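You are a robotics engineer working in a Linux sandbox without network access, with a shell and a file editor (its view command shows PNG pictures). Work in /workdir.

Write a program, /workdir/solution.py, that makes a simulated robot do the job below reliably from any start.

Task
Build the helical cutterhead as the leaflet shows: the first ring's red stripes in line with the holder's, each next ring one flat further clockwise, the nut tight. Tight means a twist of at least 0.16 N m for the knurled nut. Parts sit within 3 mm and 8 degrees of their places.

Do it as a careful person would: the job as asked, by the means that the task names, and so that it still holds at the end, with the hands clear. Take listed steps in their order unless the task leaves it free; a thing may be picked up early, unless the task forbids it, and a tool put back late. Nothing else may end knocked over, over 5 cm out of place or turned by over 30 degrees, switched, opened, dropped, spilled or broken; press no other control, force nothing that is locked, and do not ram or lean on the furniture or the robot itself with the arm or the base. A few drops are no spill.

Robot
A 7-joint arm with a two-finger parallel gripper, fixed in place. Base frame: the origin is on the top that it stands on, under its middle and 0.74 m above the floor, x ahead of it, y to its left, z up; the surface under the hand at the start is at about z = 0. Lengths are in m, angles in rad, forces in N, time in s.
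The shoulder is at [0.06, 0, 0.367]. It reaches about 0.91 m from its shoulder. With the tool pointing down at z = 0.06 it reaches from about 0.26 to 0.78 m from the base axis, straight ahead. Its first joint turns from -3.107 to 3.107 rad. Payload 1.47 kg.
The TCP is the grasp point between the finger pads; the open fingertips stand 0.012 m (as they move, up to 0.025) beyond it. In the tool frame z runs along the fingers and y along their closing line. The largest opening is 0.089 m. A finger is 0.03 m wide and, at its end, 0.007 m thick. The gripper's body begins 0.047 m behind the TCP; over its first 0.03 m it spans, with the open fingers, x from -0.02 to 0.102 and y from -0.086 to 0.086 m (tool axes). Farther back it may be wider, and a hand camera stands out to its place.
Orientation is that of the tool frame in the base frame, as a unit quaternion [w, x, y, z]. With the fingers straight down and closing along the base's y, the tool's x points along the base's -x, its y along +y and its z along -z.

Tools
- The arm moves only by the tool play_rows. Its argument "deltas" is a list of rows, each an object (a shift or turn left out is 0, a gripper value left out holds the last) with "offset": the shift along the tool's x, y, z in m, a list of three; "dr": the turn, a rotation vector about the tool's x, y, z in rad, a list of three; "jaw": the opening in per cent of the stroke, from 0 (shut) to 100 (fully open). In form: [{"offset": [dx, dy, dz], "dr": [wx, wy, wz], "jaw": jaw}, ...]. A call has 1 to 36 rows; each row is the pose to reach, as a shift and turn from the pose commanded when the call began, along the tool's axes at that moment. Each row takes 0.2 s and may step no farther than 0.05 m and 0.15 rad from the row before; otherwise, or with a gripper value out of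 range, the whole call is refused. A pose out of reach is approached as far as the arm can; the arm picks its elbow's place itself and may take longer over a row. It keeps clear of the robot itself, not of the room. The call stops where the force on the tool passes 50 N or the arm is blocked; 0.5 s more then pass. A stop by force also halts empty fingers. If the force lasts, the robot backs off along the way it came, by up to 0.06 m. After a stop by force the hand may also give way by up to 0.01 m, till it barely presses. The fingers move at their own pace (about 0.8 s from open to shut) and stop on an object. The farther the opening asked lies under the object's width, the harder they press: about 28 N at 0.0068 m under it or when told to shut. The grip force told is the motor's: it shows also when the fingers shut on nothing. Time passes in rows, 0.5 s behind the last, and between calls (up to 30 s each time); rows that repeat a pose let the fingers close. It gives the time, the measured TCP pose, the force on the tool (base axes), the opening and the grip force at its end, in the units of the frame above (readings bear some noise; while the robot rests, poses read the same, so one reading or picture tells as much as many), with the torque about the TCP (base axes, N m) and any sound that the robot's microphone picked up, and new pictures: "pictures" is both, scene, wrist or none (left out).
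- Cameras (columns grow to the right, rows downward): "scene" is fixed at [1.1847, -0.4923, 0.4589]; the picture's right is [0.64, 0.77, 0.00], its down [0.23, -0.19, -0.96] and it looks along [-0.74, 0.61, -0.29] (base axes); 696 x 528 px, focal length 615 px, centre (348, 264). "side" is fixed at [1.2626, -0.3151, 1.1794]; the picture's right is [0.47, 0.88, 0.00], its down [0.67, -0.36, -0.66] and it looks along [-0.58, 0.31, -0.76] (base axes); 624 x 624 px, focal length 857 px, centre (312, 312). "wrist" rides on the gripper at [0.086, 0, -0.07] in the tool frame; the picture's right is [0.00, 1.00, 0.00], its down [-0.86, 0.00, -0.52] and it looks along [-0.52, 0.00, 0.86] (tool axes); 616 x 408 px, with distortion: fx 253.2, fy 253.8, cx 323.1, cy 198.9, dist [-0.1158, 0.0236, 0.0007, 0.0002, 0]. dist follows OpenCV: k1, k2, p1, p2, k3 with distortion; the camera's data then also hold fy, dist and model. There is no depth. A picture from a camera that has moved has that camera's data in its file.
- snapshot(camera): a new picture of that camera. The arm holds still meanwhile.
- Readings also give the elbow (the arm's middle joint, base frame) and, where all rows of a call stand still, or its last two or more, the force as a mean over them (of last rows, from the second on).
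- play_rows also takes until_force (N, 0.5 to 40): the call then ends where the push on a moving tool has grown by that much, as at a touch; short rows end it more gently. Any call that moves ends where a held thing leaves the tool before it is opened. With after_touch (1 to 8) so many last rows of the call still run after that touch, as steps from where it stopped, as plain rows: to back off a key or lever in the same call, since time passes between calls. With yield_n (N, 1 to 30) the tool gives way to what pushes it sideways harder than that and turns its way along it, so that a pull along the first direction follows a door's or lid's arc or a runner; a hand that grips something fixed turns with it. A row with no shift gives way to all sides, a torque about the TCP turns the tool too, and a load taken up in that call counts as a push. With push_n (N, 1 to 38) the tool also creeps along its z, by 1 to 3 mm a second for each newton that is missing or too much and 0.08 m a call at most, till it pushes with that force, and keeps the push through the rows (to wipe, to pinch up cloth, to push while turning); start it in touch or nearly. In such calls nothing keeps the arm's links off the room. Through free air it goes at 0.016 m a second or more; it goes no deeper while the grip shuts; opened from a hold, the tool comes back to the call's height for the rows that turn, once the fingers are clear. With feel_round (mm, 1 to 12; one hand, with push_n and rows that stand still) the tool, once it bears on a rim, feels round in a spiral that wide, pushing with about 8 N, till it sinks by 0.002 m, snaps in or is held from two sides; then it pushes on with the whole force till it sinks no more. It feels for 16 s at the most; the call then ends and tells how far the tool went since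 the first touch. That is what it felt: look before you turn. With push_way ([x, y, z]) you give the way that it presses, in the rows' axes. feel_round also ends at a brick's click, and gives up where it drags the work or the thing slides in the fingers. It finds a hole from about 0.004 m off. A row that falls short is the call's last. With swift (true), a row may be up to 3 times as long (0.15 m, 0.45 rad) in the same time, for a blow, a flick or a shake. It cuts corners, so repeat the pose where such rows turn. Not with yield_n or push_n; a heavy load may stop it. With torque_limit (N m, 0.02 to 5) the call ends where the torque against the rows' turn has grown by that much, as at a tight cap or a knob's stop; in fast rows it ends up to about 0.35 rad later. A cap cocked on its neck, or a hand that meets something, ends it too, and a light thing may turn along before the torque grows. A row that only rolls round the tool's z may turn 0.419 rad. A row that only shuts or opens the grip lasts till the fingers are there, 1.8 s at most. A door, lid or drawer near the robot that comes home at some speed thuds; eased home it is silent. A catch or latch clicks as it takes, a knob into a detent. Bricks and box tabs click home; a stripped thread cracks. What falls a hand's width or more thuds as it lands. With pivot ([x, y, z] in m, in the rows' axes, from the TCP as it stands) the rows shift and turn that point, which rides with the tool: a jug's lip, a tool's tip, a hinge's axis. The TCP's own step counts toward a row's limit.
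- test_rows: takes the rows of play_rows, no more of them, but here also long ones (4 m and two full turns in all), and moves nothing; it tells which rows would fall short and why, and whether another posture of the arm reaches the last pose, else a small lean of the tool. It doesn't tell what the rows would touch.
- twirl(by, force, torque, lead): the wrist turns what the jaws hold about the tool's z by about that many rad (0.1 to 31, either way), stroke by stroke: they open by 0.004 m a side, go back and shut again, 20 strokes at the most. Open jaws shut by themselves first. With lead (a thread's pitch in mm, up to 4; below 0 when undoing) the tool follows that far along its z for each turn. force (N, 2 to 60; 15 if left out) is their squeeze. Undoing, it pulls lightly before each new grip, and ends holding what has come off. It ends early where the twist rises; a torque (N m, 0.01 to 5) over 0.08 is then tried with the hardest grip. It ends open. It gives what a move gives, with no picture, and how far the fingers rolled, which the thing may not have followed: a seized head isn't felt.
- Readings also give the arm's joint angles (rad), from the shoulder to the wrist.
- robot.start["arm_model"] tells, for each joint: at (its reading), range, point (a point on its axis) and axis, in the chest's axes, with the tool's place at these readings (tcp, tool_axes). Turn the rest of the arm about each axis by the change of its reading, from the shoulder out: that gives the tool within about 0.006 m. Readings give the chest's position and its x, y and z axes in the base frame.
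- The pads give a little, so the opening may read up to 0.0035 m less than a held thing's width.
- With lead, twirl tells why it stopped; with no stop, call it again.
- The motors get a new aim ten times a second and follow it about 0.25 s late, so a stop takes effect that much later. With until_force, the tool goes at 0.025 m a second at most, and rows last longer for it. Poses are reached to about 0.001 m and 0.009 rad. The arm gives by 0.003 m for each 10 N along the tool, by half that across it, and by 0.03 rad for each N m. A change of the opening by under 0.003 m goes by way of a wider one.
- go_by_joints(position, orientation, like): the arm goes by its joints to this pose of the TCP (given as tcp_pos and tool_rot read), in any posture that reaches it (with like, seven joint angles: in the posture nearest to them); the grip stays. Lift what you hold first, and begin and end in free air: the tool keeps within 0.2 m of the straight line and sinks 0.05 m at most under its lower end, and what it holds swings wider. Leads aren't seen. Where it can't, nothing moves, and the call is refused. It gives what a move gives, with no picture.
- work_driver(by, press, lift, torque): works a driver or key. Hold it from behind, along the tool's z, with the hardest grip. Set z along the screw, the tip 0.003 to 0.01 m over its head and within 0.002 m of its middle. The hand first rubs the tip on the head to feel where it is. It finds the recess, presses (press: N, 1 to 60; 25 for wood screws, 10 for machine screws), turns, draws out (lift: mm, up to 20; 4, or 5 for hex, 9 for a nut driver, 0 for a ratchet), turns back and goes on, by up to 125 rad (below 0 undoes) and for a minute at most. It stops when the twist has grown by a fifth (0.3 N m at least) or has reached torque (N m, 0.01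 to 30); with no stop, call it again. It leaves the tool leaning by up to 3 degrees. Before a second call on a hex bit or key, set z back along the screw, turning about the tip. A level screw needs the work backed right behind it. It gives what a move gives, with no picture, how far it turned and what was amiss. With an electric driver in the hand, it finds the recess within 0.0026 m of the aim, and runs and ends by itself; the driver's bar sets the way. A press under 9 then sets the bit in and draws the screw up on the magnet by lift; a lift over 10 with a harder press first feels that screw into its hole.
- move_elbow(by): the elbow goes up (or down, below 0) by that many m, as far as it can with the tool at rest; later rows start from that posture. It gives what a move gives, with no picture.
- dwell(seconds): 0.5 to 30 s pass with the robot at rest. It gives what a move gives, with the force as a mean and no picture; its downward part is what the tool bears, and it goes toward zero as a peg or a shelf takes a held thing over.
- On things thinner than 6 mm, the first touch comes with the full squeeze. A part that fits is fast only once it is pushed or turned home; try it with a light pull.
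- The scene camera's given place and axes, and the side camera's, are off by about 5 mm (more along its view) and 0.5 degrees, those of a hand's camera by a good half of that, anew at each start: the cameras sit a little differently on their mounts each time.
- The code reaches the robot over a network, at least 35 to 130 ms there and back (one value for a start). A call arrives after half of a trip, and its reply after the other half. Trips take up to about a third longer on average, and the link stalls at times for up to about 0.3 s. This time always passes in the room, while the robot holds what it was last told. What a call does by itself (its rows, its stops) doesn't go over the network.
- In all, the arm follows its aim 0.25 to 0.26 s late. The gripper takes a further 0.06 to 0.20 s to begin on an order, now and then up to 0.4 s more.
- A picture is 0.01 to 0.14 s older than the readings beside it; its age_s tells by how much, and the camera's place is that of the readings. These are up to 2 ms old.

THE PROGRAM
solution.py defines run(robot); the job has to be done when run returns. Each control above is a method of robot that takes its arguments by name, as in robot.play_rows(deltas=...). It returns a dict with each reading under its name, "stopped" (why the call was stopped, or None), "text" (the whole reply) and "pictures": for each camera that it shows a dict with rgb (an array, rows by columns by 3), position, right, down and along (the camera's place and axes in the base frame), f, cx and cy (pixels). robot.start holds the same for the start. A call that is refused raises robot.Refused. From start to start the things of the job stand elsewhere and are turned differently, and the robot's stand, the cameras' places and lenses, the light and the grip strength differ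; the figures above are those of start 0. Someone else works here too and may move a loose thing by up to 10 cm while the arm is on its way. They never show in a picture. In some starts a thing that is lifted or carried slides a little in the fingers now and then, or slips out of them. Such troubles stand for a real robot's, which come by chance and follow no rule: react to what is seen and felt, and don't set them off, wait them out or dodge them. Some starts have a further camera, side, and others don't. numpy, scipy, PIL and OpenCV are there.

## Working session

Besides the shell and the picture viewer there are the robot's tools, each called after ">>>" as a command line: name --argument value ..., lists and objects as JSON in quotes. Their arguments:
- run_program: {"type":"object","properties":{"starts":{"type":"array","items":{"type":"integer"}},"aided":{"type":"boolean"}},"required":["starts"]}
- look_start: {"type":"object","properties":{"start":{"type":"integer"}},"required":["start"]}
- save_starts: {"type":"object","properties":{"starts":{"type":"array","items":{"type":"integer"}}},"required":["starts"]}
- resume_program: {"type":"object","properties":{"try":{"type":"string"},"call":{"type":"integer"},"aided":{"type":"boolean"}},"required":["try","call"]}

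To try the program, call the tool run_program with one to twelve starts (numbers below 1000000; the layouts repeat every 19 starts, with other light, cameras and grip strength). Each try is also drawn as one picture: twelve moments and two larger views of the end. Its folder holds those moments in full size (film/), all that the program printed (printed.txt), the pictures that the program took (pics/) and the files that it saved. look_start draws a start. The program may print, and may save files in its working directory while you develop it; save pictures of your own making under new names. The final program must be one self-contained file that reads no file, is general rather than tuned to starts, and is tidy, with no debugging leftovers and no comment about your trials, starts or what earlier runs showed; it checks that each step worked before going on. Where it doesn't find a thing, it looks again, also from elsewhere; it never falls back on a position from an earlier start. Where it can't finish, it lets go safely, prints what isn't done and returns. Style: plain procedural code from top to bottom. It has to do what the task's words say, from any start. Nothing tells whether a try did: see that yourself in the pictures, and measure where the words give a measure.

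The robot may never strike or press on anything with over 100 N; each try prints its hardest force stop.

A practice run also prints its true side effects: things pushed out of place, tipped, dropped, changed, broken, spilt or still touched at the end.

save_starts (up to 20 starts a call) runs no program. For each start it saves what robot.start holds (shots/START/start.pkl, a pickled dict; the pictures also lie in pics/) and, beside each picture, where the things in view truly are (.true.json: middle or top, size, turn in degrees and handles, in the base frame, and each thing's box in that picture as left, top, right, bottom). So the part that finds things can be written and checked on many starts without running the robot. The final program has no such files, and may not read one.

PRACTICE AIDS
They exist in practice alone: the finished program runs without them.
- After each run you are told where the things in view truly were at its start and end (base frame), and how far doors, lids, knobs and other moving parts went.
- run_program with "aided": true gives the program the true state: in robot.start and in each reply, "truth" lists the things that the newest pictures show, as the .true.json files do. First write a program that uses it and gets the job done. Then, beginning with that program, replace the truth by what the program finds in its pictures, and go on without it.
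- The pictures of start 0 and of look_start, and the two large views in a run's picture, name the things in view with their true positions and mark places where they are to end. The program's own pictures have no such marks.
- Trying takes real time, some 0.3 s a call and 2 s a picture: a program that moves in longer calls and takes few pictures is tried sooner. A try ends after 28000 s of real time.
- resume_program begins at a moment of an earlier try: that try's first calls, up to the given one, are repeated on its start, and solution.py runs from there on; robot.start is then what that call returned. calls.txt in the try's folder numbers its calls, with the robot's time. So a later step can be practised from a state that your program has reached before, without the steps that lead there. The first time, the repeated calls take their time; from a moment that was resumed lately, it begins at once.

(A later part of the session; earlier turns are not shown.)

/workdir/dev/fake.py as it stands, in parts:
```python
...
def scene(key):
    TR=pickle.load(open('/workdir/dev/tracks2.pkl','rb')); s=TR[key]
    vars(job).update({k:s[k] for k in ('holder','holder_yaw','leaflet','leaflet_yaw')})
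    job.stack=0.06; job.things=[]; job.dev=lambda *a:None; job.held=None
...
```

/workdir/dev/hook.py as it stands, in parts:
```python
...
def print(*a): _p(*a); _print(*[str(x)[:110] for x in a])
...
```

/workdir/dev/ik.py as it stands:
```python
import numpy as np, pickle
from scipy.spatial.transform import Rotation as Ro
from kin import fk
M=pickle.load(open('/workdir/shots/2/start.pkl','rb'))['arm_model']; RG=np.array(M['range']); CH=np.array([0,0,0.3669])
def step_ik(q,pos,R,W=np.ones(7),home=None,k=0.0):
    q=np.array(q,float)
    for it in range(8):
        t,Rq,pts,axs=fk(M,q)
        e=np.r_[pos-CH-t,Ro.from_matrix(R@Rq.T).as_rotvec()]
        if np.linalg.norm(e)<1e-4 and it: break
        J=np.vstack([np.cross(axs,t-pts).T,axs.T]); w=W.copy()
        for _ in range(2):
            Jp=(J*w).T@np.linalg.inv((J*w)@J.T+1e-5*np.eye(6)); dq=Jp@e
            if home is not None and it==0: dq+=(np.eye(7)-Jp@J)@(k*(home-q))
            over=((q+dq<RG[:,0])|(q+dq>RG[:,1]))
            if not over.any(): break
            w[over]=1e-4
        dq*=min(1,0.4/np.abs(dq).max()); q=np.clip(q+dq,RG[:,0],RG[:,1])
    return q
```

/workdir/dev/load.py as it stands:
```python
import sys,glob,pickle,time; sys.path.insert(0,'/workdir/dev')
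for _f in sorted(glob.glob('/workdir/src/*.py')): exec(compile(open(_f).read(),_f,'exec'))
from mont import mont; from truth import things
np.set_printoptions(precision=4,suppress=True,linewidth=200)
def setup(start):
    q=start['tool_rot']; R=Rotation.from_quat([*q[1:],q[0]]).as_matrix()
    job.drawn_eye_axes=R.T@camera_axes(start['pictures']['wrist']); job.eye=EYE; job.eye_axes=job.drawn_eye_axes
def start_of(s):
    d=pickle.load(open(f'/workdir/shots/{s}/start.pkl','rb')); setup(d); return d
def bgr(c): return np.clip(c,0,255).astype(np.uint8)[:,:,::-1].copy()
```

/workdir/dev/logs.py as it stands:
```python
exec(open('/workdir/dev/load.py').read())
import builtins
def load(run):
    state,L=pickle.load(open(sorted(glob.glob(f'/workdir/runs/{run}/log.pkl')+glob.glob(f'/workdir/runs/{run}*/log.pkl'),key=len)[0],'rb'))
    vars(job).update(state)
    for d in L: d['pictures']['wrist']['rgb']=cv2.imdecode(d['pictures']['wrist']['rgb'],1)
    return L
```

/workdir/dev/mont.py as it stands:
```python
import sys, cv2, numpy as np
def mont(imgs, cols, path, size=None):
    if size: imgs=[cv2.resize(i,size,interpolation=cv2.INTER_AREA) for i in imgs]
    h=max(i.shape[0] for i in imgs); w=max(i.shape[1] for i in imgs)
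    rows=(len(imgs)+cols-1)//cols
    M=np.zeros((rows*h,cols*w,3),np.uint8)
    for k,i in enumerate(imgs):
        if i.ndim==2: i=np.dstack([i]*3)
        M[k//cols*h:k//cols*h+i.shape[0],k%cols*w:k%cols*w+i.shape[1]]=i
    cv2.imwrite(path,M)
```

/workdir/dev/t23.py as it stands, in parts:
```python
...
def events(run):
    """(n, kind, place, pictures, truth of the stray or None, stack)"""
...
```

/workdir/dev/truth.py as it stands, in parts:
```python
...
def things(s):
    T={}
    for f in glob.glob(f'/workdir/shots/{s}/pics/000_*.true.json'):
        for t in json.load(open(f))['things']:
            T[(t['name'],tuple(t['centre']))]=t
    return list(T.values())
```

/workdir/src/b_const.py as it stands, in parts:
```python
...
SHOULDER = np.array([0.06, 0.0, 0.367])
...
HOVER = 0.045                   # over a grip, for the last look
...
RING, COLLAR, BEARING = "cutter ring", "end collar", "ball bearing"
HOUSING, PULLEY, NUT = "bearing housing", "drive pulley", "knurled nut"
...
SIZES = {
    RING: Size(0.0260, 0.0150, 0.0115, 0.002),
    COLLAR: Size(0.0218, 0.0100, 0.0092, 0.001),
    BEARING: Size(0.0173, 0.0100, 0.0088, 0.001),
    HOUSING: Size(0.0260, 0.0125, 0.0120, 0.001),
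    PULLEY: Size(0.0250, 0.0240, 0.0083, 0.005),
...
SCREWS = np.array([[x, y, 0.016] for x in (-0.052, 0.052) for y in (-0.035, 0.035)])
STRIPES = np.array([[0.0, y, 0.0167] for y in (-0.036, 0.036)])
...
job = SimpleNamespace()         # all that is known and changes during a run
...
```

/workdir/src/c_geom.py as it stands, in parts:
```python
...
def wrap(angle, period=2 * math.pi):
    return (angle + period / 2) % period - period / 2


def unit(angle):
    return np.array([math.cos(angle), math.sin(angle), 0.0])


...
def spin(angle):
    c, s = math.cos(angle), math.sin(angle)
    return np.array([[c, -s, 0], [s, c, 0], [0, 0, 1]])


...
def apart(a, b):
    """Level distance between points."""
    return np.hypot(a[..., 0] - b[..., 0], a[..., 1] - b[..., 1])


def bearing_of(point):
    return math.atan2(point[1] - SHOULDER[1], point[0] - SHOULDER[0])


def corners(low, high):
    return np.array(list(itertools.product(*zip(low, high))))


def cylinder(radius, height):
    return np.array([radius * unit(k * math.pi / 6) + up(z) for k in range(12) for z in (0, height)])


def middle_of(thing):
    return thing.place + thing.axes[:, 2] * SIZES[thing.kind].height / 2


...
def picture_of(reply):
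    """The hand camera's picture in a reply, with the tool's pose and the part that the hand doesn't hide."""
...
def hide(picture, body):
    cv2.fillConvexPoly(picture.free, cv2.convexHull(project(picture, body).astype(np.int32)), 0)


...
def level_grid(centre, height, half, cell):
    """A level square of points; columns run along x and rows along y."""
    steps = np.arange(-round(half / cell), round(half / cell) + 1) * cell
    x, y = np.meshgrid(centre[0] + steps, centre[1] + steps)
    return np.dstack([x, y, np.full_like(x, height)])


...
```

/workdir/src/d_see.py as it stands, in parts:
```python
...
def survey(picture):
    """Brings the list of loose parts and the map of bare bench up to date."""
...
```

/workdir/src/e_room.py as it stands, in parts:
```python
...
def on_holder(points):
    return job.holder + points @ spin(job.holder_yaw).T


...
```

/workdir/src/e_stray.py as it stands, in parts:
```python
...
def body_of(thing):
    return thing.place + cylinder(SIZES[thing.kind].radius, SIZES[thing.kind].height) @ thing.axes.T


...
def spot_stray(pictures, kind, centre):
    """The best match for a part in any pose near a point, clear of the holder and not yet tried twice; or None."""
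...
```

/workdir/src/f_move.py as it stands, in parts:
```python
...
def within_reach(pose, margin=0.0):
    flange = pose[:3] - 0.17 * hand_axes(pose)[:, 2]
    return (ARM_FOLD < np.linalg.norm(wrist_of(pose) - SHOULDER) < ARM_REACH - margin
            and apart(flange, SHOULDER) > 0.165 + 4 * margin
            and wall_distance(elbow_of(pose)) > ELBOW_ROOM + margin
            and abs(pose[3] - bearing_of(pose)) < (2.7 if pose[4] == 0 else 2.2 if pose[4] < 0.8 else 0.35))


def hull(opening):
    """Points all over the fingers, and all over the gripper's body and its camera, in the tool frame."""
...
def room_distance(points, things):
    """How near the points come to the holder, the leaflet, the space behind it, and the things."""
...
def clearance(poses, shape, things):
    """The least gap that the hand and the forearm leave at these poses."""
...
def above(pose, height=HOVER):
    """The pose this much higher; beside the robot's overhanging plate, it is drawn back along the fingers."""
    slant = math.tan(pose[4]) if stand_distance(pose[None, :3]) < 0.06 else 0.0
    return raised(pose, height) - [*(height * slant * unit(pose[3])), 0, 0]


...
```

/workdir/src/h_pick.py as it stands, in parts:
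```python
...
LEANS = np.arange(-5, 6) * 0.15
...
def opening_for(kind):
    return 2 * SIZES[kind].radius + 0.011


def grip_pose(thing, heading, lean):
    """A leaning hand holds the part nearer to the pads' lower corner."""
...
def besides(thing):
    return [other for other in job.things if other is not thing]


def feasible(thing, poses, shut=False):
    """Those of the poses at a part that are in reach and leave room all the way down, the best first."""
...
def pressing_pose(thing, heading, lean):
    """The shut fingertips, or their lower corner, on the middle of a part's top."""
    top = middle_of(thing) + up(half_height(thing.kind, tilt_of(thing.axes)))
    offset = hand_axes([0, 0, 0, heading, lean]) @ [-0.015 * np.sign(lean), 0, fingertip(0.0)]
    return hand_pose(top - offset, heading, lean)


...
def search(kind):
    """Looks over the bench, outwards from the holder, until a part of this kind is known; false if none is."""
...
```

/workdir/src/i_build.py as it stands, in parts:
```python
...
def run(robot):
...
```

```bash
cd /workdir && cat > dev/t36.py <<'E'
exec(open('/workdir/dev/logs.py').read())
np.set_printoptions(precision=3, suppress=True, linewidth=200)
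L=load('031_start71')
th=[t for t in job.things if abs(t.place[0]-0.826)<0.01][0]
print((th.place-job.leaflet)@spin(job.leaflet_yaw), math.degrees(job.leaflet_yaw))
for name,mk,op in (('grip',grip_pose,opening_for(RING)),('press',pressing_pose,0.0)):
    shape=hull(op); print(name)
    for lean in np.arange(-5,9)*0.15:
        row=''
        for k in range(-18,19):
            p=mk(th,bearing_of(th.place)+k*math.pi/18,lean)
            r=within_reach(p) and within_reach(above(p))
            g=clearance([p,above(p,HOVER/2)],shape,besides(th))
            row+=('%4.0f'%(g*1000) if r else '   .')
        print('%5.2f'%lean,row)
E
python3 dev/t36.py
```

```text
[-0.251  0.087  0.   ] 222.98711297406018
grip
-0.75    .   .   .   .   .   .-120   .   .   .   .   .   .   .   .   .   .   .   .   .   .   .   .   .   .   .   .   .   .   . -32   .   .   .   .   .   .
-0.60    .   .   .   .   .   .   .   .   .   .   .   .   .   .   .   .   .   .   .   .   .   .   .   .   .   .   .   .   .   .   .   .   .   .   .   .   .
-0.45    .   .   .   .   .   .   .   .   .   .   .   .   .   .   .   .   .   .   .   .   .   .   .   .   .   .   .   .   .   .   .   .   .   .   .   .   .
-0.30    .   .   .   .   .   .   .   .   .   .   .   .   .   .   .   .   .   .   .   .   .   .   .   .   .   .   .   .   .   .   .   .   .   .   .   .   .
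-0.15    .   .   .   .   .   .   .   .   .   .   .   .   .   .   .   .   .   .   .   .   .   .   .   .   .   .   .   .   .   .   .   .   .   .   .   .   .
 0.00    .   .   .   .   .   .   .   .   .   .   .   .   .   .   .   .   .   .   .   .   .   .   .   .   .   .   .   .   .   .   .   .   .   .   .   .   .
 0.15    .   .   .   .   .   .   .   .   .   .   .   .   .   .   .   .   .   .   .   .   .   .   .   .   .   .   .   .   .   .   .   .   .   .   .   .   .
 0.30    .   .   .   .   .   .   .   .   .   .   .   .   .   .   . -42 -45 -47 -46 -41 -42 -44   .   .   .   .   .   .   .   .   .   .   .   .   .   .   .
 0.45    .   .   .   .   .   .   .   .   .   .   .   .   . -37 -39 -43 -46 -49 -50 -49 -45 -50 -53 -61   .   .   .   .   .   .   .   .   .   .   .   .   .
 0.60    .   .   .   .   .   .   .   .   .   .   .   .   . -37 -39 -44 -48 -50 -55 -57 -53 -59 -65 -69   .   .   .   .   .   .   .   .   .   .   .   .   .
 0.75    .   .   .   .   .   .   .   .   .   .   .   . -32 -36 -40 -45 -49 -55 -58 -62 -61 -63 -72 -83 -93   .   .   .   .   .   .   .   .   .   .   .   .
 0.90    .   .   .   .   .   .   .   .   .   .   .   .   .   .   .   .   . -55 -61 -67   .   .   .   .   .   .   .   .   .   .   .   .   .   .   .   .   .
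 1.05    .   .   .   .   .   .   .   .   .   .   .   .   .   .   .   .   . -56 -62 -72   .   .   .   .   .   .   .   .   .   .   .   .   .   .   .   .   .
 1.20    .   .   .   .   .   .   .   .   .   .   .   .   .   .   .   .   . -58 -65 -75   .   .   .   .   .   .   .   .   .   .   .   .   .   .   .   .   .
press
-0.75    .   .   .   .   .   .-113   .   .   .   .   .   .   .   .   .   .   .   .   .   .   .   .   .   .   .   .   .   .   .  -5   .   .   .   .   .   .
-0.60    .   .   .   .   .   .-103   .   .   .   .   .   .   .   .   .   .   .   .   .   .   .   .   .   .   .   .   .   .   .  -9   .   .   .   .   .   .
-0.45    .   .   .   .   .   .   .   .   .   .   .   .   .   .   .   .   .   .   .   .   .   .   .   .   .   .   .   .   .   .   .   .   .   .   .   .   .
-0.30    .   .   .   .   .   .   .   .   .   .   .   .   .   .   .   .   .   .   .   .   .   .   .   .   .   .   .   .   .   .   .   .   .   .   .   .   .
-0.15    .   .   .   .   .   .   .   .   .   .   .   .   .   .   .   .   .   .   .   .   .   .   .   .   .   .   .   .   .   .   .   .   .   .   .   .   .
 0.00    .   .   .   .   .   .   .   .   .   .   .   .   .   .   .   .   .   .   .   .   .   .   .   .   .   .   .   .   .   .   .   .   .   .   .   .   .
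 0.15    .   .   .   .   .   .   .   .   .   .   .   .   .   .   .   .   .   .   .   .   .   .   .   .   .   .   .   .   .   .   .   .   .   .   .   .   .
 0.30    .   .   .   .   .   .   .   .   .   .   .   .   .   .   . -19 -23 -24 -28 -33 -35 -37   .   .   .   .   .   .   .   .   .   .   .   .   .   .   .
 0.45    .   .   .   .   .   .   .   .   .   .   .   .   . -12 -14 -20 -25 -28 -32 -37 -41 -46 -49 -53   .   .   .   .   .   .   .   .   .   .   .   .   .
 0.60    .   .   .   .   .   .   .   .   .   .   .   .  -9 -11 -14 -19 -26 -32 -36 -39 -50 -53 -58 -66 -73   .   .   .   .   .   .   .   .   .   .   .   .
 0.75    .   .   .   .   .   .   .   .   .   .   .   .  -5 -10 -14 -20 -26 -35 -39 -46 -52 -57 -65 -76 -86   .   .   .   .   .   .   .   .   .   .   .   .
 0.90    .   .   .   .   .   .   .   .   .   .   .   .   .   .   .   .   . -35 -43 -50   .   .   .   .   .   .   .   .   .   .   .   .   .   .   .   .   .
 1.05    .   .   .   .   .   .   .   .   .   .   .   .   .   .   .   .   . -37 -46 -52   .   .   .   .   .   .   .   .   .   .   .   .   .   .   .   .   .
 1.20    .   .   .   .   .   .   .   .   .   .   .   .   .   .   .   .   . -40 -48 -56   .   .   .   .   .   .   .   .   .   .   .   .   .   .   .   .   .
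```

```bash
cd /workdir && cat dev/t25.py | head -30; cat dev/fake.py | head -80; cat dev/truth.py
```

```text
exec(open('/workdir/dev/load.py').read())
import os
np.set_printoptions(precision=2,suppress=True,linewidth=200)
TR=pickle.load(open('/workdir/dev/tracks2.pkl','rb')) if os.path.exists('/workdir/dev/tracks2.pkl') else {}
for f in sorted(glob.glob('/workdir/runs/0*/log.pkl')):
    k=f.split('/')[-2]
    if k not in TR and k>='013':
        s,L=pickle.load(open(f,'rb')); TR[k]={x:s.get(x) for x in ('track','holder','holder_yaw','leaflet','leaflet_yaw')}; del s,L
pickle.dump(TR,open('/workdir/dev/tracks2.pkl','wb'))
if __name__=='__main__':
  rows=[]
  for k,s in TR.items():
    T=s['track']
    if T is None or T.shape[1]!=17: print('skip',k); continue
    for r in T:
        p=r[5:10]; rows.append((k,int(r[0]),np.linalg.norm(wrist_of(p)-SHOULDER),p,r[10:],np.linalg.norm(r[1:4])))
  d=np.array([r[2] for r in rows]); j4=np.array([r[4][3] for r in rows])
  for lo in np.arange(0.14,0.30,0.01):
    m=(d>=lo)&(d<lo+0.01)
    if m.any(): print('%.2f'%lo,m.sum(),np.percentile(j4[m],[0,50,100]))
  seen=set()
  for k,n,dd,p,j,e in rows:
    if j[3]>3.08 and (k,n//20) not in seen: seen.add((k,n//20)); print(k,n,'%.3f'%dd,'r %.3f z %.3f rel %.2f lean %.2f'%(apart(p,SHOULDER),p[2],p[3]-bearing_of(p),p[4]),'j1-b %.2f'%(j[0]-bearing_of(p)),j[1:],'%.4f'%e)
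# kinematic stand-in for the robot: tells how near the elbow comes to the wall
exec(open('/workdir/dev/load.py').read())
from ik import *
np.set_printoptions(precision=2,suppress=True,linewidth=200)
class Fake:
    class Refused(Exception): pass
    def __init__(s,q):
        s.q=np.array(q,float); s.calls=0; s.maxY=-9; s.hits=[]; s.tag=''; s.elbows=0; s.rows=0
        t,R,_,_=fk(M,s.q); s.aim,s.axes=t+CH,R
    def reply(s,text=''):
        t,R,pts,_=fk(M,s.q); s.calls+=1
        return {'tcp_pos':t+CH,'tool_rot':np.roll(Rotation.from_matrix(R).as_quat(),1),'stopped':None,'text':text,'joint angles':s.q.copy(),'elbow':pts[3]+CH,'grip_width':0.05}
    def watch(s):
        pts=fk(M,s.q)[2]+CH; Y=((pts[2:4]-job.leaflet)@spin(job.leaflet_yaw))[:,1].max(); s.maxY=max(s.maxY,Y)
    def play_rows(s,deltas,**k):
        for d in deltas:
            p=s.aim+s.axes@d['offset']; R=s.axes@turned(d['dr']); home=s.q.copy(); home[2]=0
            s.q=step_ik(s.q,p,R,home=home,k=0.01); s.watch(); s.rows+=1
        s.aim,s.axes=p,R
        return s.reply()
    def test_rows(s,deltas):
        q=s.q
        for d in deltas:
            p=s.aim+s.axes@d['offset']; R=s.axes@turned(d['dr']); q=step_ik(q,p,R)
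            if np.linalg.norm(fk(M,q)[0]+CH-p)>0.003: return {'text':'fall short'}
        return {'text':''}
    def move_elbow(s,by):
        s.elbows+=1
        for _ in range(60):
            t,R,pts,axs=fk(M,s.q); J=np.vstack([np.cross(axs,t-pts).T,axs.T]); n=np.linalg.svd(J)[2][-1]
            z=[fk(M,s.q+a*0.05*n)[2][3][2] for a in (-1,0,1)]; a=np.argmax(z)-1
            q=s.q+a*0.05*n
            if a==0 or (q<RG[:,0]).any() or (q>RG[:,1]).any(): break
            s.q=step_ik(q,s.aim,s.axes); s.watch()
        return s.reply()
    def go_by_joints(s,position,orientation,like):
        R=Rotation.from_quat(np.roll(orientation,-1)).as_matrix(); q=np.array(like)
        for _ in range(6): q=step_ik(q,np.array(position),R)
        q0=s.q
        for a in np.linspace(0,1,12): s.q=q0+a*(q-q0); s.watch()
        s.aim,s.axes=np.array(position),R
        return s.reply()
def scene(key):
    TR=pickle.load(open('/workdir/dev/tracks2.pkl','rb')); s=TR[key]
    vars(job).update({k:s[k] for k in ('holder','holder_yaw','leaflet','leaflet_yaw')})
    job.stack=0.06; job.things=[]; job.dev=lambda *a:None; job.held=None
def reset():
    b=bearing_of(job.holder); job.robot=Fake([b,0,0,1.9,0,1.2,0]); note(job.robot.reply()); adopt(); jump(lookout(job.holder)); job.robot.maxY=-9
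look=lambda:None
survey=lambda p:None
import json,glob
def things(s):
    T={}
    for f in glob.glob(f'/workdir/shots/{s}/pics/000_*.true.json'):
        for t in json.load(open(f))['things']:
            T[(t['name'],tuple(t['centre']))]=t
    return list(T.values())
```

```bash
cd /workdir && cat > dev/t37.py <<'E'
# how often does a moved part land where neither a grip nor a drag fits
exec(open('/workdir/dev/fake.py').read())
TR=pickle.load(open('/workdir/dev/tracks2.pkl','rb'))
KEY={int(k.split('start')[1])%19:k for k in sorted(TR) if TR[k]['leaflet'] is not None}
STACK={RING:0.10,COLLAR:0.135,BEARING:0.145,HOUSING:0.155,PULLEY:0.158,NUT:0.179}
def anyof(th,poses,shut=False): return any(feasible(th,[p],shut) for p in poses)
H=sorted(np.arange(-12,13)*math.pi/18,key=abs); LL=sorted(LEANS,key=abs)
def classify(th):
    b=bearing_of(th.place)
    if anyof(th,(grip_pose(th,b+h,l) for l in LL for h in H)): return 'grip'
    if anyof(th,(pressing_pose(th,b+h,l) for l in LL for h in H),True): return 'press'
    for f in (0.7,):
        if anyof(th,(pressing_pose(th,b+h,l)+[*(f*SIZES[th.kind].radius*unit(a)),0,0] for a in np.arange(8)*math.pi/4 for l in LL for h in H),True): return 'off'
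    return 'none'
def one(s):
    scene(KEY[s]); rng=np.random.default_rng(s); out=[]
    T=[SimpleNamespace(kind=t['name'],place=np.array(t['centre'])*[1,1,0],axes=spin(math.radians(t['yaw'])),score=1) for t in things(s) if t['name'] in SIZES]
    for t in T:
        job.stack=STACK[t.kind]
        for k in range(int(sys.argv[1])):
            th=SimpleNamespace(kind=t.kind,place=t.place+rng.uniform(0.04,0.1)*unit(rng.uniform(0,7)),axes=t.axes,score=1)
            if room_distance(body_of(th),[o for o in T if o is not t])<0.003 or apart(th.place,np.zeros(2))<0.14: continue
            out.append((s,th.kind,classify(th),th.place,(th.place-job.leaflet)@spin(job.leaflet_yaw),(th.place-job.holder)@spin(job.holder_yaw)))
    return out
if __name__=='__main__':
    from multiprocessing import Pool
    from collections import Counter
    with Pool(2) as P: R=sum(P.map(one,range(19),1),[])
    pickle.dump(R,open('/workdir/dev/mc.pkl','wb'))
    print(len(R),Counter(r[2] for r in R))
    for r in R:
        if r[2] in('off','none'): print(r[0],r[1][-6:],r[2],r[3][:2],'r %.2f'%apart(r[3],SHOULDER),'leaf',r[4][:2],'hold',r[5][:2])
E
time python3 dev/t37.py 12
```

```text
2004 Counter({'grip': 1905, 'none': 54, 'off': 30, 'press': 15})
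0 r ring off [0.14 0.22] r 0.23 leaf [-0.35 -0.12] hold [-0.34  0.03]
1 r ring off [0.08 0.22] r 0.22 leaf [-0.41 -0.3 ] hold [-0.4  -0.12]
1 r ring off [0.12 0.22] r 0.23 leaf [-0.37 -0.29] hold [-0.36 -0.12]
1 ed nut none [0.85 0.41] r 0.89 leaf [ 0.36 -0.08] hold [0.37 0.07]
1 ed nut off [0.81 0.4 ] r 0.85 leaf [ 0.32 -0.1 ] hold [0.33 0.06]
1 ed nut off [0.83 0.37] r 0.85 leaf [ 0.34 -0.12] hold [0.35 0.03]
1 ed nut none [0.83 0.41] r 0.87 leaf [ 0.33 -0.08] hold [0.35 0.07]
1 ed nut off [0.8  0.41] r 0.85 leaf [ 0.31 -0.08] hold [0.32 0.07]
1 ed nut none [0.83 0.42] r 0.87 leaf [ 0.33 -0.07] hold [0.35 0.08]
1 ed nut none [0.86 0.39] r 0.89 leaf [ 0.36 -0.1 ] hold [0.38 0.05]
2 r ring none [ 0.83 -0.47] r 0.90 leaf [-0.51 -0.33] hold [-0.4  -0.14]
2 r ring none [ 0.79 -0.49] r 0.88 leaf [-0.5  -0.29] hold [-0.38 -0.1 ]
2 r ring off [ 0.78 -0.45] r 0.85 leaf [-0.47 -0.31] hold [-0.35 -0.13]
2 r ring off [ 0.72 -0.49] r 0.82 leaf [-0.45 -0.23] hold [-0.34 -0.05]
2 r ring off [ 0.81 -0.41] r 0.85 leaf [-0.46 -0.36] hold [-0.34 -0.17]
2 r ring none [ 0.63 -0.67] r 0.88 leaf [-0.52 -0.05] hold [-0.4   0.13]
2 r ring off [ 0.53 -0.71] r 0.86 leaf [-0.48  0.05] hold [-0.36  0.24]
2 r ring off [ 0.67 -0.6 ] r 0.85 leaf [-0.5  -0.13] hold [-0.38  0.05]
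2 r ring none [ 0.58 -0.72] r 0.89 leaf [-0.52  0.02] hold [-0.4   0.21]
2 ed nut none [ 0.14 -0.02] r 0.08 leaf [ 0.29 -0.16] hold [0.41 0.03]
3 r ring off [ 0.13 -0.11] r 0.14 leaf [-0.23 -0.28] hold [-0.22 -0.11]
4 r ring none [0.11 0.14] r 0.15 leaf [-0.42 -0.19] hold [-0.42 -0.  ]
4 r ring none [0.1  0.11] r 0.12 leaf [-0.43 -0.21] hold [-0.43 -0.03]
4 r ring none [0.11 0.13] r 0.14 leaf [-0.42 -0.19] hold [-0.42 -0.01]
4 collar none [0.91 0.24] r 0.88 leaf [ 0.38 -0.08] hold [0.38 0.1 ]
4 collar off [0.88 0.2 ] r 0.84 leaf [ 0.35 -0.12] hold [0.35 0.06]
4 collar none [0.92 0.27] r 0.90 leaf [ 0.39 -0.06] hold [0.39 0.13]
4 collar none [0.86 0.35] r 0.87 leaf [0.33 0.02] hold [0.33 0.21]
4 collar off [0.78 0.33] r 0.79 leaf [0.25 0.01] hold [0.25 0.19]
4 collar none [0.86 0.31] r 0.86 leaf [ 0.33 -0.02] hold [0.33 0.17]
4 collar off [0.84 0.22] r 0.81 leaf [ 0.31 -0.11] hold [0.31 0.08]
4 collar none [0.88 0.32] r 0.88 leaf [ 0.35 -0.  ] hold [0.35 0.18]
5 r ring none [0.09 0.15] r 0.15 leaf [-0.38 -0.27] hold [-0.39 -0.09]
5 r ring none [0.1 0.2] r 0.20 leaf [-0.36 -0.22] hold [-0.38 -0.04]
5 pulley none [0.8  0.47] r 0.88 leaf [0.32 0.08] hold [0.32 0.23]
5 pulley none [0.8  0.42] r 0.85 leaf [0.33 0.02] hold [0.32 0.18]
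5 pulley none [0.83 0.41] r 0.87 leaf [0.36 0.02] hold [0.35 0.17]
5 pulley none [0.72 0.47] r 0.81 leaf [0.25 0.08] hold [0.24 0.23]
5 pulley none [0.73 0.46] r 0.81 leaf [0.26 0.07] hold [0.25 0.22]
5 pulley none [0.83 0.43] r 0.88 leaf [0.36 0.04] hold [0.35 0.19]
6 r ring none [0.1  0.21] r 0.21 leaf [-0.33 -0.18] hold [-0.38  0.01]
6 r ring off [0.14 0.17] r 0.19 leaf [-0.28 -0.21] hold [-0.34 -0.02]
6 r ring none [0.09 0.21] r 0.21 leaf [-0.33 -0.17] hold [-0.39  0.02]
7 r ring off [0.14 0.15] r 0.16 leaf [-0.37 -0.25] hold [-0.35 -0.09]
7 r ring off [0.13 0.22] r 0.23 leaf [-0.38 -0.18] hold [-0.35 -0.02]
7 r ring none [0.11 0.12] r 0.13 leaf [-0.39 -0.28] hold [-0.37 -0.12]
8 collar none [0.12 0.12] r 0.14 leaf [ 0.13 -0.39] hold [ 0.05 -0.22]
8 collar off [0.14 0.19] r 0.21 leaf [ 0.06 -0.37] hold [-0.02 -0.2 ]
8 collar none [0.13 0.16] r 0.17 leaf [ 0.1  -0.39] hold [ 0.01 -0.21]
8 collar none [0.13 0.11] r 0.13 leaf [ 0.14 -0.38] hold [ 0.06 -0.21]
8 collar none [0.11 0.15] r 0.16 leaf [ 0.1  -0.41] hold [ 0.02 -0.23]
9 r ring none [0.12 0.14] r 0.15 leaf [-0.35 -0.28] hold [-0.36 -0.1 ]
9 r ring none [0.1  0.18] r 0.18 leaf [-0.37 -0.25] hold [-0.38 -0.06]
9 r ring none [0.11 0.18] r 0.19 leaf [-0.36 -0.24] hold [-0.37 -0.06]
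9 r ring off [0.13 0.17] r 0.18 leaf [-0.34 -0.26] hold [-0.35 -0.07]
10 r ring off [0.09 0.22] r 0.22 leaf [-0.3  -0.25] hold [-0.39 -0.12]
10 r ring none [0.11 0.18] r 0.18 leaf [-0.29 -0.3 ] hold [-0.37 -0.16]
12 r ring off [0.13 0.2 ] r 0.21 leaf [-0.22 -0.33] hold [-0.25 -0.14]
12 r ring none [0.11 0.19] r 0.20 leaf [-0.24 -0.33] hold [-0.27 -0.15]
12 r ring off [0.07 0.23] r 0.23 leaf [-0.28 -0.3 ] hold [-0.31 -0.11]
12 r ring none [0.08 0.21] r 0.21 leaf [-0.28 -0.31] hold [-0.3  -0.13]
13 r ring none [0.1  0.17] r 0.18 leaf [-0.33 -0.37] hold [-0.33 -0.17]
13 r ring none [0.08 0.21] r 0.21 leaf [-0.36 -0.33] hold [-0.35 -0.13]
13 r ring none [0.11 0.18] r 0.19 leaf [-0.32 -0.35] hold [-0.32 -0.16]
13 ed nut none [0.69 0.56] r 0.84 leaf [0.24 0.04] hold [0.26 0.22]
14 r ring off [0.9  0.06] r 0.85 leaf [-0.37  0.08] hold [-0.31  0.26]
14 r ring off [0.89 0.07] r 0.84 leaf [-0.37  0.06] hold [-0.31  0.24]
15 r ring none [0.1 0.2] r 0.21 leaf [-0.36 -0.32] hold [-0.33 -0.14]
15 r ring none [0.08 0.22] r 0.22 leaf [-0.38 -0.31] hold [-0.35 -0.13]
16 r ring none [0.09 0.16] r 0.16 leaf [-0.4  -0.18] hold [-0.39 -0.03]
16 r ring none [0.1 0.1] r 0.11 leaf [-0.39 -0.23] hold [-0.38 -0.09]
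16 r ring none [0.09 0.16] r 0.16 leaf [-0.41 -0.17] hold [-0.39 -0.03]
17 r ring off [ 0.15 -0.01] r 0.09 leaf [-0.35 -0.34] hold [-0.38 -0.15]
17 pulley off [0.9 0.1] r 0.85 leaf [ 0.4  -0.19] hold [ 0.37 -0.04]
17 pulley none [0.94 0.05] r 0.88 leaf [ 0.43 -0.25] hold [ 0.41 -0.09]
17 pulley none [0.95 0.08] r 0.89 leaf [ 0.44 -0.21] hold [ 0.42 -0.06]
17 pulley none [0.95 0.09] r 0.90 leaf [ 0.45 -0.21] hold [ 0.42 -0.05]
17 pulley off [0.92 0.01] r 0.86 leaf [ 0.41 -0.28] hold [ 0.39 -0.13]
17 pulley none [0.94 0.08] r 0.88 leaf [ 0.43 -0.22] hold [ 0.41 -0.06]
17 pulley off [0.91 0.02] r 0.85 leaf [ 0.41 -0.27] hold [ 0.38 -0.12]
18 pulley none [0.83 0.43] r 0.88 leaf [ 0.34 -0.09] hold [0.35 0.09]
18 pulley none [0.82 0.47] r 0.89 leaf [ 0.33 -0.06] hold [0.34 0.13]
18 pulley off [0.82 0.41] r 0.86 leaf [ 0.33 -0.11] hold [0.34 0.07]
18 pulley none [0.74 0.51] r 0.85 leaf [ 0.25 -0.01] hold [0.26 0.17]
real	1m15.165s
user	2m26.864s
sys	0m0.101s
```

```bash
cd /workdir && grep -h "isn't where\|didn't close\|met something" runs/0[12]*/printed.txt runs/03*/printed.txt 2>/dev/null | sort | uniq -c; cat > dev/t38.py <<'E'
exec(open('/workdir/dev/load.py').read())
import re
np.set_printoptions(precision=0,suppress=True,linewidth=200)
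for f in sorted(glob.glob('/workdir/runs/0*/dev.txt')):
    k=f.split('/')[-2]; s=int(k.split('start')[1].split('_')[0])
    L=open(f).read().split('\n')
    if not any('seat' in l for l in L): continue
    P=np.array([t['centre'] for t in things(s%19) if t['name'] in SIZES])*1000
    last=None; n=0; slipped=False; first=True; gone=None
    for l in L:
        m=re.search(r'(hover|pre|seat) (\w+ \w+) \[([^\]]*)\]',l)
        if m:
            p=np.array(m[3].split(),float)
            if m[1]=='seat': n+=1; continue
            if gone is not None and m[1]=='hover' and apart(P,p).min()>8 and apart(p,gone[0])<110:
                print(k,'after',gone[1],'parts',gone[2],m[2],gone[0][:2],'->',p[:2],'d %.0f'%apart(p,gone[0]),'dir rel %.0f'%math.degrees(wrap(math.atan2(*(p-gone[0])[1::-1])-bearing_of(gone[0]/1000))),'r %.0f -> %.0f'%(apart(gone[0],SHOULDER*1000),apart(p,SHOULDER*1000))); gone=None
            last=p
        if first and l.startswith('Setback') and any(w in l for w in ("isn't where","didn't close","met something")) and last is not None and apart(P,last).min()<8:
            gone=(last,n,l[9:30]); first=False
E
python3 dev/t38.py
```

```text
      1 Setback: a finger met something beside the cutter ring.
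     26 Setback: the cutter ring isn't where it was seen.
      2 Setback: the end collar isn't where it was seen.
      9 Setback: the fingers didn't close on the cutter ring.
      9 Setback: the fingers didn't close on the drive pulley.
      1 Setback: the fingers didn't close on the knurled nut.
     18 Setback: the knurled nut isn't where it was seen.
      1 Trying again: the fingers didn't close on the cutter ring.
      5 Trying again: the knurled nut isn't where it was seen.
014_start10 after 3 parts the cutter ring isn't cutter ring [288. 350.] -> [336. 282.] d 83 dir rel -112 r 418 -> 395
014_start4 after 0 parts the cutter ring isn't cutter ring [411. 262.] -> [380. 210.] d 60 dir rel -158 r 437 -> 382
016_start13 after 6 parts the cutter ring isn't cutter ring [114. 242.] -> [165. 276.] d 62 dir rel -44 r 248 -> 296
020_start11 after 1 parts the cutter ring isn't cutter ring [582. 271.] -> [516. 237.] d 74 dir rel 180 r 588 -> 514
020_start17 after 2 parts the cutter ring isn't ball bearing [336. 230.] -> [382. 150.] d 91 dir rel -100 r 359 -> 355
020_start7 after 1 parts the cutter ring isn't cutter ring [369.  60.] -> [314.  27.] d 64 dir rel -160 r 314 -> 255
023_start21 after 3 parts the cutter ring isn't cutter ring [ 677. -290.] -> [ 586. -275.] d 92 dir rel -164 r 682 -> 594
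030_start43 after 3 parts the cutter ring isn't cutter ring [290. 139.] -> [210. 112.] d 85 dir rel 167 r 269 -> 187
030_start52 after 4 parts the cutter ring isn't cutter ring [486. 266.] -> [507. 205.] d 65 dir rel -103 r 502 -> 492
030_start54 after 0 parts the fingers didn't cl cutter ring [551. 292.] -> [614. 246.] d 78 dir rel -67 r 571 -> 606
031_start56 after 0 parts the cutter ring isn't cutter ring [444. 455.] -> [518. 480.] d 79 dir rel -31 r 595 -> 664
031_start57 after 1 parts the cutter ring isn't cutter ring [380.  81.] -> [290.  51.] d 95 dir rel -176 r 330 -> 236
031_start58 after 0 parts a finger met somethin cutter ring [360. 257.] -> [301. 253.] d 59 dir rel 143 r 395 -> 350
031_start64 after 4 parts the fingers didn't cl cutter ring [244. 284.] -> [229. 191.] d 94 dir rel -156 r 338 -> 255
031_start67 after 3 parts the cutter ring isn't cutter ring [288. 350.] -> [325. 393.] d 57 dir rel -8 r 417 -> 474
031_start71 after 5 parts the cutter ring isn't cutter ring [818.  53.] -> [826. -29.] d 83 dir rel -88 r 760 -> 767
```

```bash
cd /workdir && grep -l "spot_stray" dev/*.py; grep -c "stray " runs/*/dev.txt | grep -v ":0"; python3 - <<'E'
import pickle
s,L=pickle.load(open('runs/031_start71/log.pkl','rb'))
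print([d['n'] for d in L if 150<d['n']<445])
E
```

```text
dev/clean_v1.py
dev/clean_v2.py
dev/e1.py
dev/e2.py
dev/t22.py
dev/t23.py
runs/020_start1/dev.txt:14
runs/020_start11/dev.txt:11
runs/020_start17/dev.txt:17
runs/020_start18/dev.txt:5
runs/020_start7/dev.txt:6
runs/020_start9/dev.txt:17
runs/021_start1/dev.txt:3
runs/021_start11/dev.txt:4
runs/021_start18/dev.txt:4
runs/021_start7/dev.txt:13
runs/025_start7/dev.txt:1
runs/030_start48/dev.txt:5
runs/031_start71/dev.txt:6
[153, 155, 160, 163, 166, 168, 171, 174, 177, 180, 183, 186, 190, 193, 196, 199, 202, 205, 208, 211, 214, 216, 228, 230, 235, 237, 242, 245, 248, 250, 253, 256, 259, 262, 264, 274, 276, 281, 283, 288, 291, 294, 296, 299, 302, 306, 309, 311, 314, 317, 321, 324, 326, 329, 332, 335, 338, 341, 344, 355, 357, 362, 364, 369, 372, 375, 377, 380, 383, 387, 390, 392, 395, 398, 402, 405, 407, 410, 413, 416, 419, 422, 425, 428, 432, 434]
```

```bash
cd /workdir && cat dev/t23.py; grep -h "stray \|looked\|Setback\|SAB" runs/021_start7/dev.txt | cut -c1-170 | head -50
```

```text
exec(open('/workdir/dev/logs.py').read())
import re
def events(run):
    """(n, kind, place, pictures, truth of the stray or None, stack)"""
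    L=load(run); E=[]; kind=None; last=0; seen=set()
    for l in open(f'/workdir/runs/{run}/dev.txt'):
        if l.startswith('SABOTAGE'): kind=' '.join(l.split()[1:3])
        m=re.match(r'\[(\d+) \d+s\] looked \[([^\]]*)\]',l)
        if m:
            n=int(m[1]); place=np.array([float(x) for x in m[2].split()])/1000
            ds=[d for d in L if last<d['n']<=n]; last=n
            keep=[ds[-1]]
            for d in ds[-2::-1]:
                if abs(d['tcp_pos'][2]-0.32)<0.002 or d['held'] or len(keep)==5 or d['grip_width']<0.085: break
                keep.append(d)
            T=[t for d in keep for t in d.get('truth',[]) if t['name']==kind and apart(np.array(t['centre']),place)<0.075 and apart(np.array(t['centre']),job.holder)>0.01 and t['centre'][2]>-0.05]
            T=[t for t in T if t['tilt']>3 or t['centre'][2]>0.016]
            key=(kind,tuple((place*200).round()),T and tuple((np.array(T[0]['centre'])*300).round()) or None)
            if key in seen: continue
            seen.add(key); E.append((n,kind,place,keep,T[0] if T else None))
    return E
if __name__=='__main__':
  if len(sys.argv)>2: exec(open(sys.argv[2]).read())
  for run in ['020_start%d'%s for s in (1,7,9,11,17,18)]:
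    for n,kind,place,ds,t in events(run):
        if sys.argv[1] not in kind: continue
        job.stack=ds[0]['stack']; job.things=[]; job.map=level_grid(SHOULDER, 0.012, 0.95, 0.01); job.bare,job.mapped=np.zeros((2,*job.map.shape[:2]),bool)
        P=[picture_of(d) for d in ds]; survey(P[0]); job.trouble=np.array(t['centre']) if t else place
        s=spot_stray(P,kind,place)
        txt='-'
        if s: txt='%.2f hd %.3f z %.3f tl %3.0f'%(s.score,apart(middle_of(s),job.holder),middle_of(s)[2],math.degrees(tilt_of(s.axes)))+(' err %s'%((middle_of(s)-t['centre'])*1000).round(0) if t else '')
        print(run[9:].ljust(2),str(n).ljust(5),kind[-7:].ljust(7),len(P),('TRUE z%2.0f t%3d'%(t['centre'][2]*1000,t['tilt']) if t else 'absent').ljust(14),txt,flush=True)
[45 94s] stray knurled nut [550.   60.    0.3] yaw 0 score 1.00 tl 0 rel -0.00 lean 0.00 err [  10.  -299.    -0.2] tilt 0
[75 146s] looked [540.  20.   0.] [np.float64(0.88)] F [-0.4 -0.8  0.7] w 0.0889
[75 146s] stray knurled nut [533.   20.4  15.3] yaw -179 score 0.88 tl 92 rel 0.00 lean 0.26 err [-0.5 -0.5  0. ] tilt 90
[108 200s] stray knurled nut [540.   20.    0.3] yaw 0 score 1.00 tl 0 rel -0.00 lean 0.00 err [14.  89.  -0.2] tilt 180
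[138 252s] looked [540.  20.   0.] [np.float64(0.89)] F [-0.5 -0.6  0.7] w 0.0889
[138 252s] stray knurled nut [532.   19.8  15.5] yaw -178 score 0.89 tl 90 rel 0.00 lean 0.26 err [-0.5  0.   0.5] tilt 90
[169 308s] looked [530. -70.   0.] [np.float64(0.93)] F [-0.3 -0.2  0.2] w 0.0889
[169 308s] stray knurled nut [525.8 -70.6   0.4] yaw 21 score 0.93 tl 2 rel 0.00 lean 0.26 err [ 0.  -0.5 -0.1] tilt 0
[202 360s] stray knurled nut [340.  -60.    0.3] yaw 0 score 1.00 tl 0 rel -0.00 lean 0.00 err [-90.    1.   -0.2] tilt 0
[233 413s] looked [ 520. -120.    0.] [np.float64(0.88)] F [-0.5  0.  -0.3] w 0.0888
[233 413s] stray knurled nut [ 522.8 -121.    15.3] yaw 167 score 0.88 tl 88 rel 0.00 lean 0.26 err [-0.5 -0.5  0.5] tilt 90
[266 467s] stray knurled nut [550.   60.    0.3] yaw 0 score 1.00 tl 0 rel 0.00 lean 0.00 err [13.  88.  -0.2] tilt 180
[297 522s] looked [550.  60.   0.] [np.float64(0.88)] F [-0.2  0.1  0.7] w 0.0888
[297 522s] stray knurled nut [543.1  57.3  15. ] yaw 25 score 0.88 tl 90 rel 0.00 lean 0.26 err [0. 0. 0.] tilt 90
[330 574s] stray knurled nut [550.   60.    0.3] yaw 0 score 1.00 tl 0 rel -0.00 lean 0.00 err [13.  89.  -0.2] tilt 0
[361 628s] looked [550.  60.   0.] [np.float64(0.89)] F [0.1 1.3 0.6] w 0.0887
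[361 628s] stray knurled nut [540.1  67.   15. ] yaw 9 score 0.89 tl 90 rel 0.00 lean 0.26 err [-0.5 -1.   0. ] tilt 90
[406 696s] stray knurled nut [590.   60.    0.3] yaw 0 score 1.00 tl 0 rel -0.00 lean 0.00 err [ 108.  -182.  -214.2] tilt 180
[435 749s] looked [590.  60.   0.] [np.float64(0.89)] F [ 0.   0.  -0.1] w 0.0888
[435 749s] stray knurled nut [581.1  59.7  15.7] yaw -173 score 0.89 tl 92 rel 0.00 lean 0.26 err [-0.5 -0.5  0.5] tilt 90
Setback: the nut didn't take the thread.
```

```bash
cd /workdir && cat > dev/t39.py <<'E'
exec(open('/workdir/dev/t23.py').read().split("if __name__")[0])
from multiprocessing import Pool
def variants(P0,kind,place):
    out=[]
    for v in range(3):
        P=[picture_of(d) for d in P0]
        if v>=1:
            for p in P:
                for m in STRIPES: hide(p,on_holder(m+corners((-0.005,-0.010,0),(0.005,0.010,0))))
        if v==2:
            for p in P:
                for m in SCREWS: hide(p,on_holder(m+cylinder(0.0055,0)))
        out.append(spot_stray(P,kind,place))
    return out
def one(run):
    global events
    lines=[]
    src=open('/workdir/dev/t23.py').read().split("if __name__")[0].split('import re')[1].replace("kind=None; last","kind=RING; last")
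    exec(src,globals())
    for n,kind,place,ds,t in events(run):
        if apart(place,job.holder)>0.12: continue
        job.stack=ds[0]['stack']; job.things=[]; job.tried=[]; job.map=level_grid(SHOULDER, 0.012, 0.95, 0.01); job.bare,job.mapped=np.zeros((2,*job.map.shape[:2]),bool)
        survey(picture_of(ds[0])); job.trouble=np.array(t['centre']) if t else place
        txt=''
        for s in variants(ds,kind,place):
            txt+=('%.2f e%3.0f | '%(s.score,np.linalg.norm(middle_of(s)-t['centre'])*1000 if t else -1) if s else ' -        | ')
        lines.append(' '.join([run[4:].ljust(8),str(n).ljust(5),kind[-7:].ljust(7),('TRUE z%2.0f t%3d'%(t['centre'][2]*1000,t['tilt']) if t else 'absent').ljust(14),txt]))
    return '\n'.join(lines)
if __name__=='__main__':
    with Pool(2) as P: print('\n'.join(P.map(one,['031_start71']+['020_start%d'%s for s in (1,7,9,11,17,18)],1)))
E
time timeout 560 python3 dev/t39.py
```

```text
start71  183   er ring absent          -        |  -        |  -        | 
start71  199   er ring absent          -        |  -        |  -        | 
start71  208   er ring absent         0.62 e -1 | 0.64 e -1 | 0.65 e -1 | 
start71  216   er ring absent         0.72 e -1 | 0.64 e -1 | 0.64 e -1 | 
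start71  539   er ring absent          -        |  -        |  -        | 
start1   270   er ring absent          -        |  -        |  -        | 
start1   284   er ring absent          -        |  -        |  -        | 
start1   459    collar TRUE z38 t 90  0.86 e  1 | 0.86 e  1 | 0.87 e  1 | 
start7   295   er ring absent          -        |  -        |  -        | 
start7   311   er ring absent          -        |  -        |  -        | 
start7   325   er ring absent          -        |  -        |  -        | 
start7   340   er ring absent          -        |  -        |  -        | 
start7   458    collar TRUE z14 t 27  0.82 e  1 | 0.82 e  1 | 0.82 e  1 | 
start9   283   er ring absent          -        |  -        |  -        | 
start9   297   er ring absent          -        |  -        |  -        | 
start9   311   er ring absent          -        |  -        |  -        | 
start9   325   er ring absent          -        |  -        |  -        | 
start9   553   bearing TRUE z21 t  0  0.74 e  1 | 0.74 e  1 | 0.74 e  1 | 
start9   650   housing TRUE z 7 t180  0.75 e  1 | 0.75 e  1 | 0.75 e  1 | 
start9   849    pulley absent          -        |  -        |  -        | 
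start9   864    pulley absent          -        |  -        |  -        | 
start9   878    pulley absent          -        |  -        |  -        | 
start9   894    pulley absent          -        |  -        |  -        | 
start9   950    pulley absent          -        |  -        |  -        | 
start11  247   er ring absent          -        |  -        |  -        | 
start11  262   er ring absent          -        |  -        |  -        | 
start11  276   er ring absent          -        |  -        |  -        | 
start11  292   er ring TRUE z 8 t180  0.73 e  1 | 0.73 e  1 | 0.73 e  1 | 
start11  452    collar TRUE z21 t  0  0.82 e  1 | 0.82 e  1 | 0.82 e  0 | 
start11  916    pulley absent          -        |  -        |  -        | 
start11  1021  led nut TRUE z23 t  0  0.86 e  1 | 0.86 e  1 | 0.85 e  1 | 
start17  265   er ring absent          -        |  -        |  -        | 
start17  280   er ring absent          -        |  -        |  -        | 
start17  294   er ring absent          -        |  -        |  -        | 
start17  308   er ring absent          -        |  -        |  -        | 
start17  437    collar TRUE z21 t  0  0.81 e  1 | 0.81 e  1 | 0.81 e  1 | 
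start17  544   bearing TRUE z21 t  0  0.74 e  1 | 0.74 e  1 | 0.73 e  1 | 
start17  877    pulley absent          -        |  -        |  -        | 
start17  892    pulley absent          -        |  -        |  -        | 
start17  908    pulley absent          -        |  -        |  -        | 
start17  922    pulley absent          -        |  -        |  -        | 
start18  324    collar TRUE z13 t 22  0.85 e  1 | 0.85 e  1 | 0.85 e  1 | 
start18  657    pulley absent          -        |  -        |  -        | 
real	4m35.318s
user	7m36.525s
sys	0m1.116s
```

```bash
cd /workdir && grep -h "\] stray " runs/02[015]*/dev.txt | sed 's/.*stray //' | awk '{for(i=1;i<=NF;i++) if($i=="score") s=$(i+1); if (s<0.73) print}' | cut -c1-150; grep -h "\] stray " runs/0[23]*/dev.txt | wc -l
```

```text
cutter ring [530.6 -67.   25.2] yaw -8 score 0.72 tl 90 rel 0.00 lean 0.26 err [ 0.  -0.   0.2] tilt 90 yaw 89.3
drive pulley [ 503.4 -117.9   24.9] yaw 165 score 0.57 tl 91 rel 0.00 lean 0.26 err [ 0.  -0.  -0.3] tilt 90 yaw -89.8
cutter ring [533.5   0.2  26.2] yaw 180 score 0.70 tl 91 rel 0.00 lean 0.75 err [0.  0.2 0. ] tilt 90 yaw 89.6
bearing housing [422.2 -79.3   2.6] yaw -144 score 0.71 tl 2 rel 0.00 lean 0.26 err [1.  0.5 2.6] tilt 180
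drive pulley [539.2  90.6  41. ] yaw 91 score 0.53 tl 90 rel 0.00 lean 0.75 err [-62.   70.6 769. ] tilt 180 yaw -27.0
drive pulley [539.2  90.6  40. ] yaw 91 score 0.52 tl 90 rel 0.00 lean 0.75 err [-62.   70.6 768. ] tilt 180 yaw -26.9
drive pulley [542.7  91.1  36. ] yaw 89 score 0.52 tl 90 rel 0.00 lean 0.75 err [-58.   71.1 764. ] tilt 180 yaw -29.1
drive pulley [542.   91.1  36.5] yaw 90 score 0.51 tl 90 rel 0.00 lean 0.75 err [-59.   71.1 764.5] tilt 180 yaw -28.0
drive pulley [542.   91.1  37. ] yaw 90 score 0.51 tl 90 rel 0.00 lean 0.75 err [-59.   71.1 765. ] tilt 180 yaw -28.0
drive pulley [538.9  91.6  40.8] yaw -88 score 0.50 tl 91 rel 0.00 lean 0.75 err [-62.5  71.6 768.5] tilt 180 yaw 154.3
drive pulley [541.2  91.1  37.8] yaw -91 score 0.52 tl 91 rel 0.00 lean 0.75 err [-59.5  71.1 765.5] tilt 180 yaw 150.8
drive pulley [542.5  91.1  36.8] yaw -90 score 0.51 tl 91 rel 0.00 lean 0.75 err [-58.5  71.1 764.5] tilt 180 yaw 152.0
drive pulley [542.5  90.6  36.5] yaw 90 score 0.52 tl 90 rel 0.00 lean 0.75 err [-58.5  70.6 764.5] tilt 180 yaw -28.0
drive pulley [542.   91.1  36.8] yaw -90 score 0.51 tl 91 rel 0.00 lean 0.75 err [-59.   71.1 764.5] tilt 180 yaw 152.0
drive pulley [538.5  91.1  41.3] yaw -90 score 0.51 tl 91 rel 0.00 lean 0.75 err [-62.5  71.1 769. ] tilt 180 yaw 151.9
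drive pulley [494.6 142.2  26. ] yaw -161 score 0.59 tl 91 rel 0.00 lean 0.26 err [0.  0.  0.7] tilt 90 yaw 89.6
drive pulley [480.1 262.2  34.6] yaw 92 score 0.63 tl 88 rel 0.00 lean 0.75 err [-59.3 288.2   9.9] tilt 90 yaw 3.8
drive pulley [485.  263.9  37.9] yaw 90 score 0.64 tl 90 rel 0.00 lean 0.75 err [-54.  289.9  12.9] tilt 90 yaw 1.8
drive pulley [477.  263.7  37.4] yaw 90 score 0.61 tl 90 rel 0.00 lean 0.75 err [-62.  289.7  12.4] tilt 90 yaw 2.2
drive pulley [481.  262.2  36.3] yaw 89 score 0.61 tl 87 rel 0.00 lean 0.75 err [-57.8 288.2  11.9] tilt 90 yaw 1.0
drive pulley [479.8 263.9  37.4] yaw 90 score 0.63 tl 90 rel 0.00 lean 0.75 err [-59.2 289.9  12.4] tilt 90 yaw 2.0
drive pulley [482.9 263.9  36.9] yaw 90 score 0.62 tl 90 rel 0.00 lean 0.75 err [-56.1 289.9  11.9] tilt 90 yaw 2.0
drive pulley [487.3 263.2  37.8] yaw 90 score 0.63 tl 89 rel 0.00 lean 0.75 err [-51.8 289.2  12.9] tilt 90 yaw 2.2
drive pulley [476.7 263.8  36.9] yaw 90 score 0.62 tl 90 rel 0.00 lean 0.00 err [-62.3 289.8  11.9] tilt 90 yaw 1.8
drive pulley [484.9 263.9  38.4] yaw 90 score 0.64 tl 90 rel 0.00 lean 0.75 err [-54.1 289.9  13.4] tilt 90 yaw 2.2
drive pulley [475.1 262.2  34.5] yaw 90 score 0.61 tl 88 rel 0.00 lean 0.75 err [-63.8 288.2   9.9] tilt 90 yaw 1.5
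drive pulley [480.6 262.2  35.1] yaw 89 score 0.63 tl 88 rel 0.00 lean 0.75 err [-58.3 288.2  10.4] tilt 90 yaw 1.3
drive pulley [506.7 284.4  24.1] yaw 90 score 0.71 tl 90 rel 0.00 lean 0.26 err [-64.2  56.4  12.1] tilt 0 yaw -169.1
106
```

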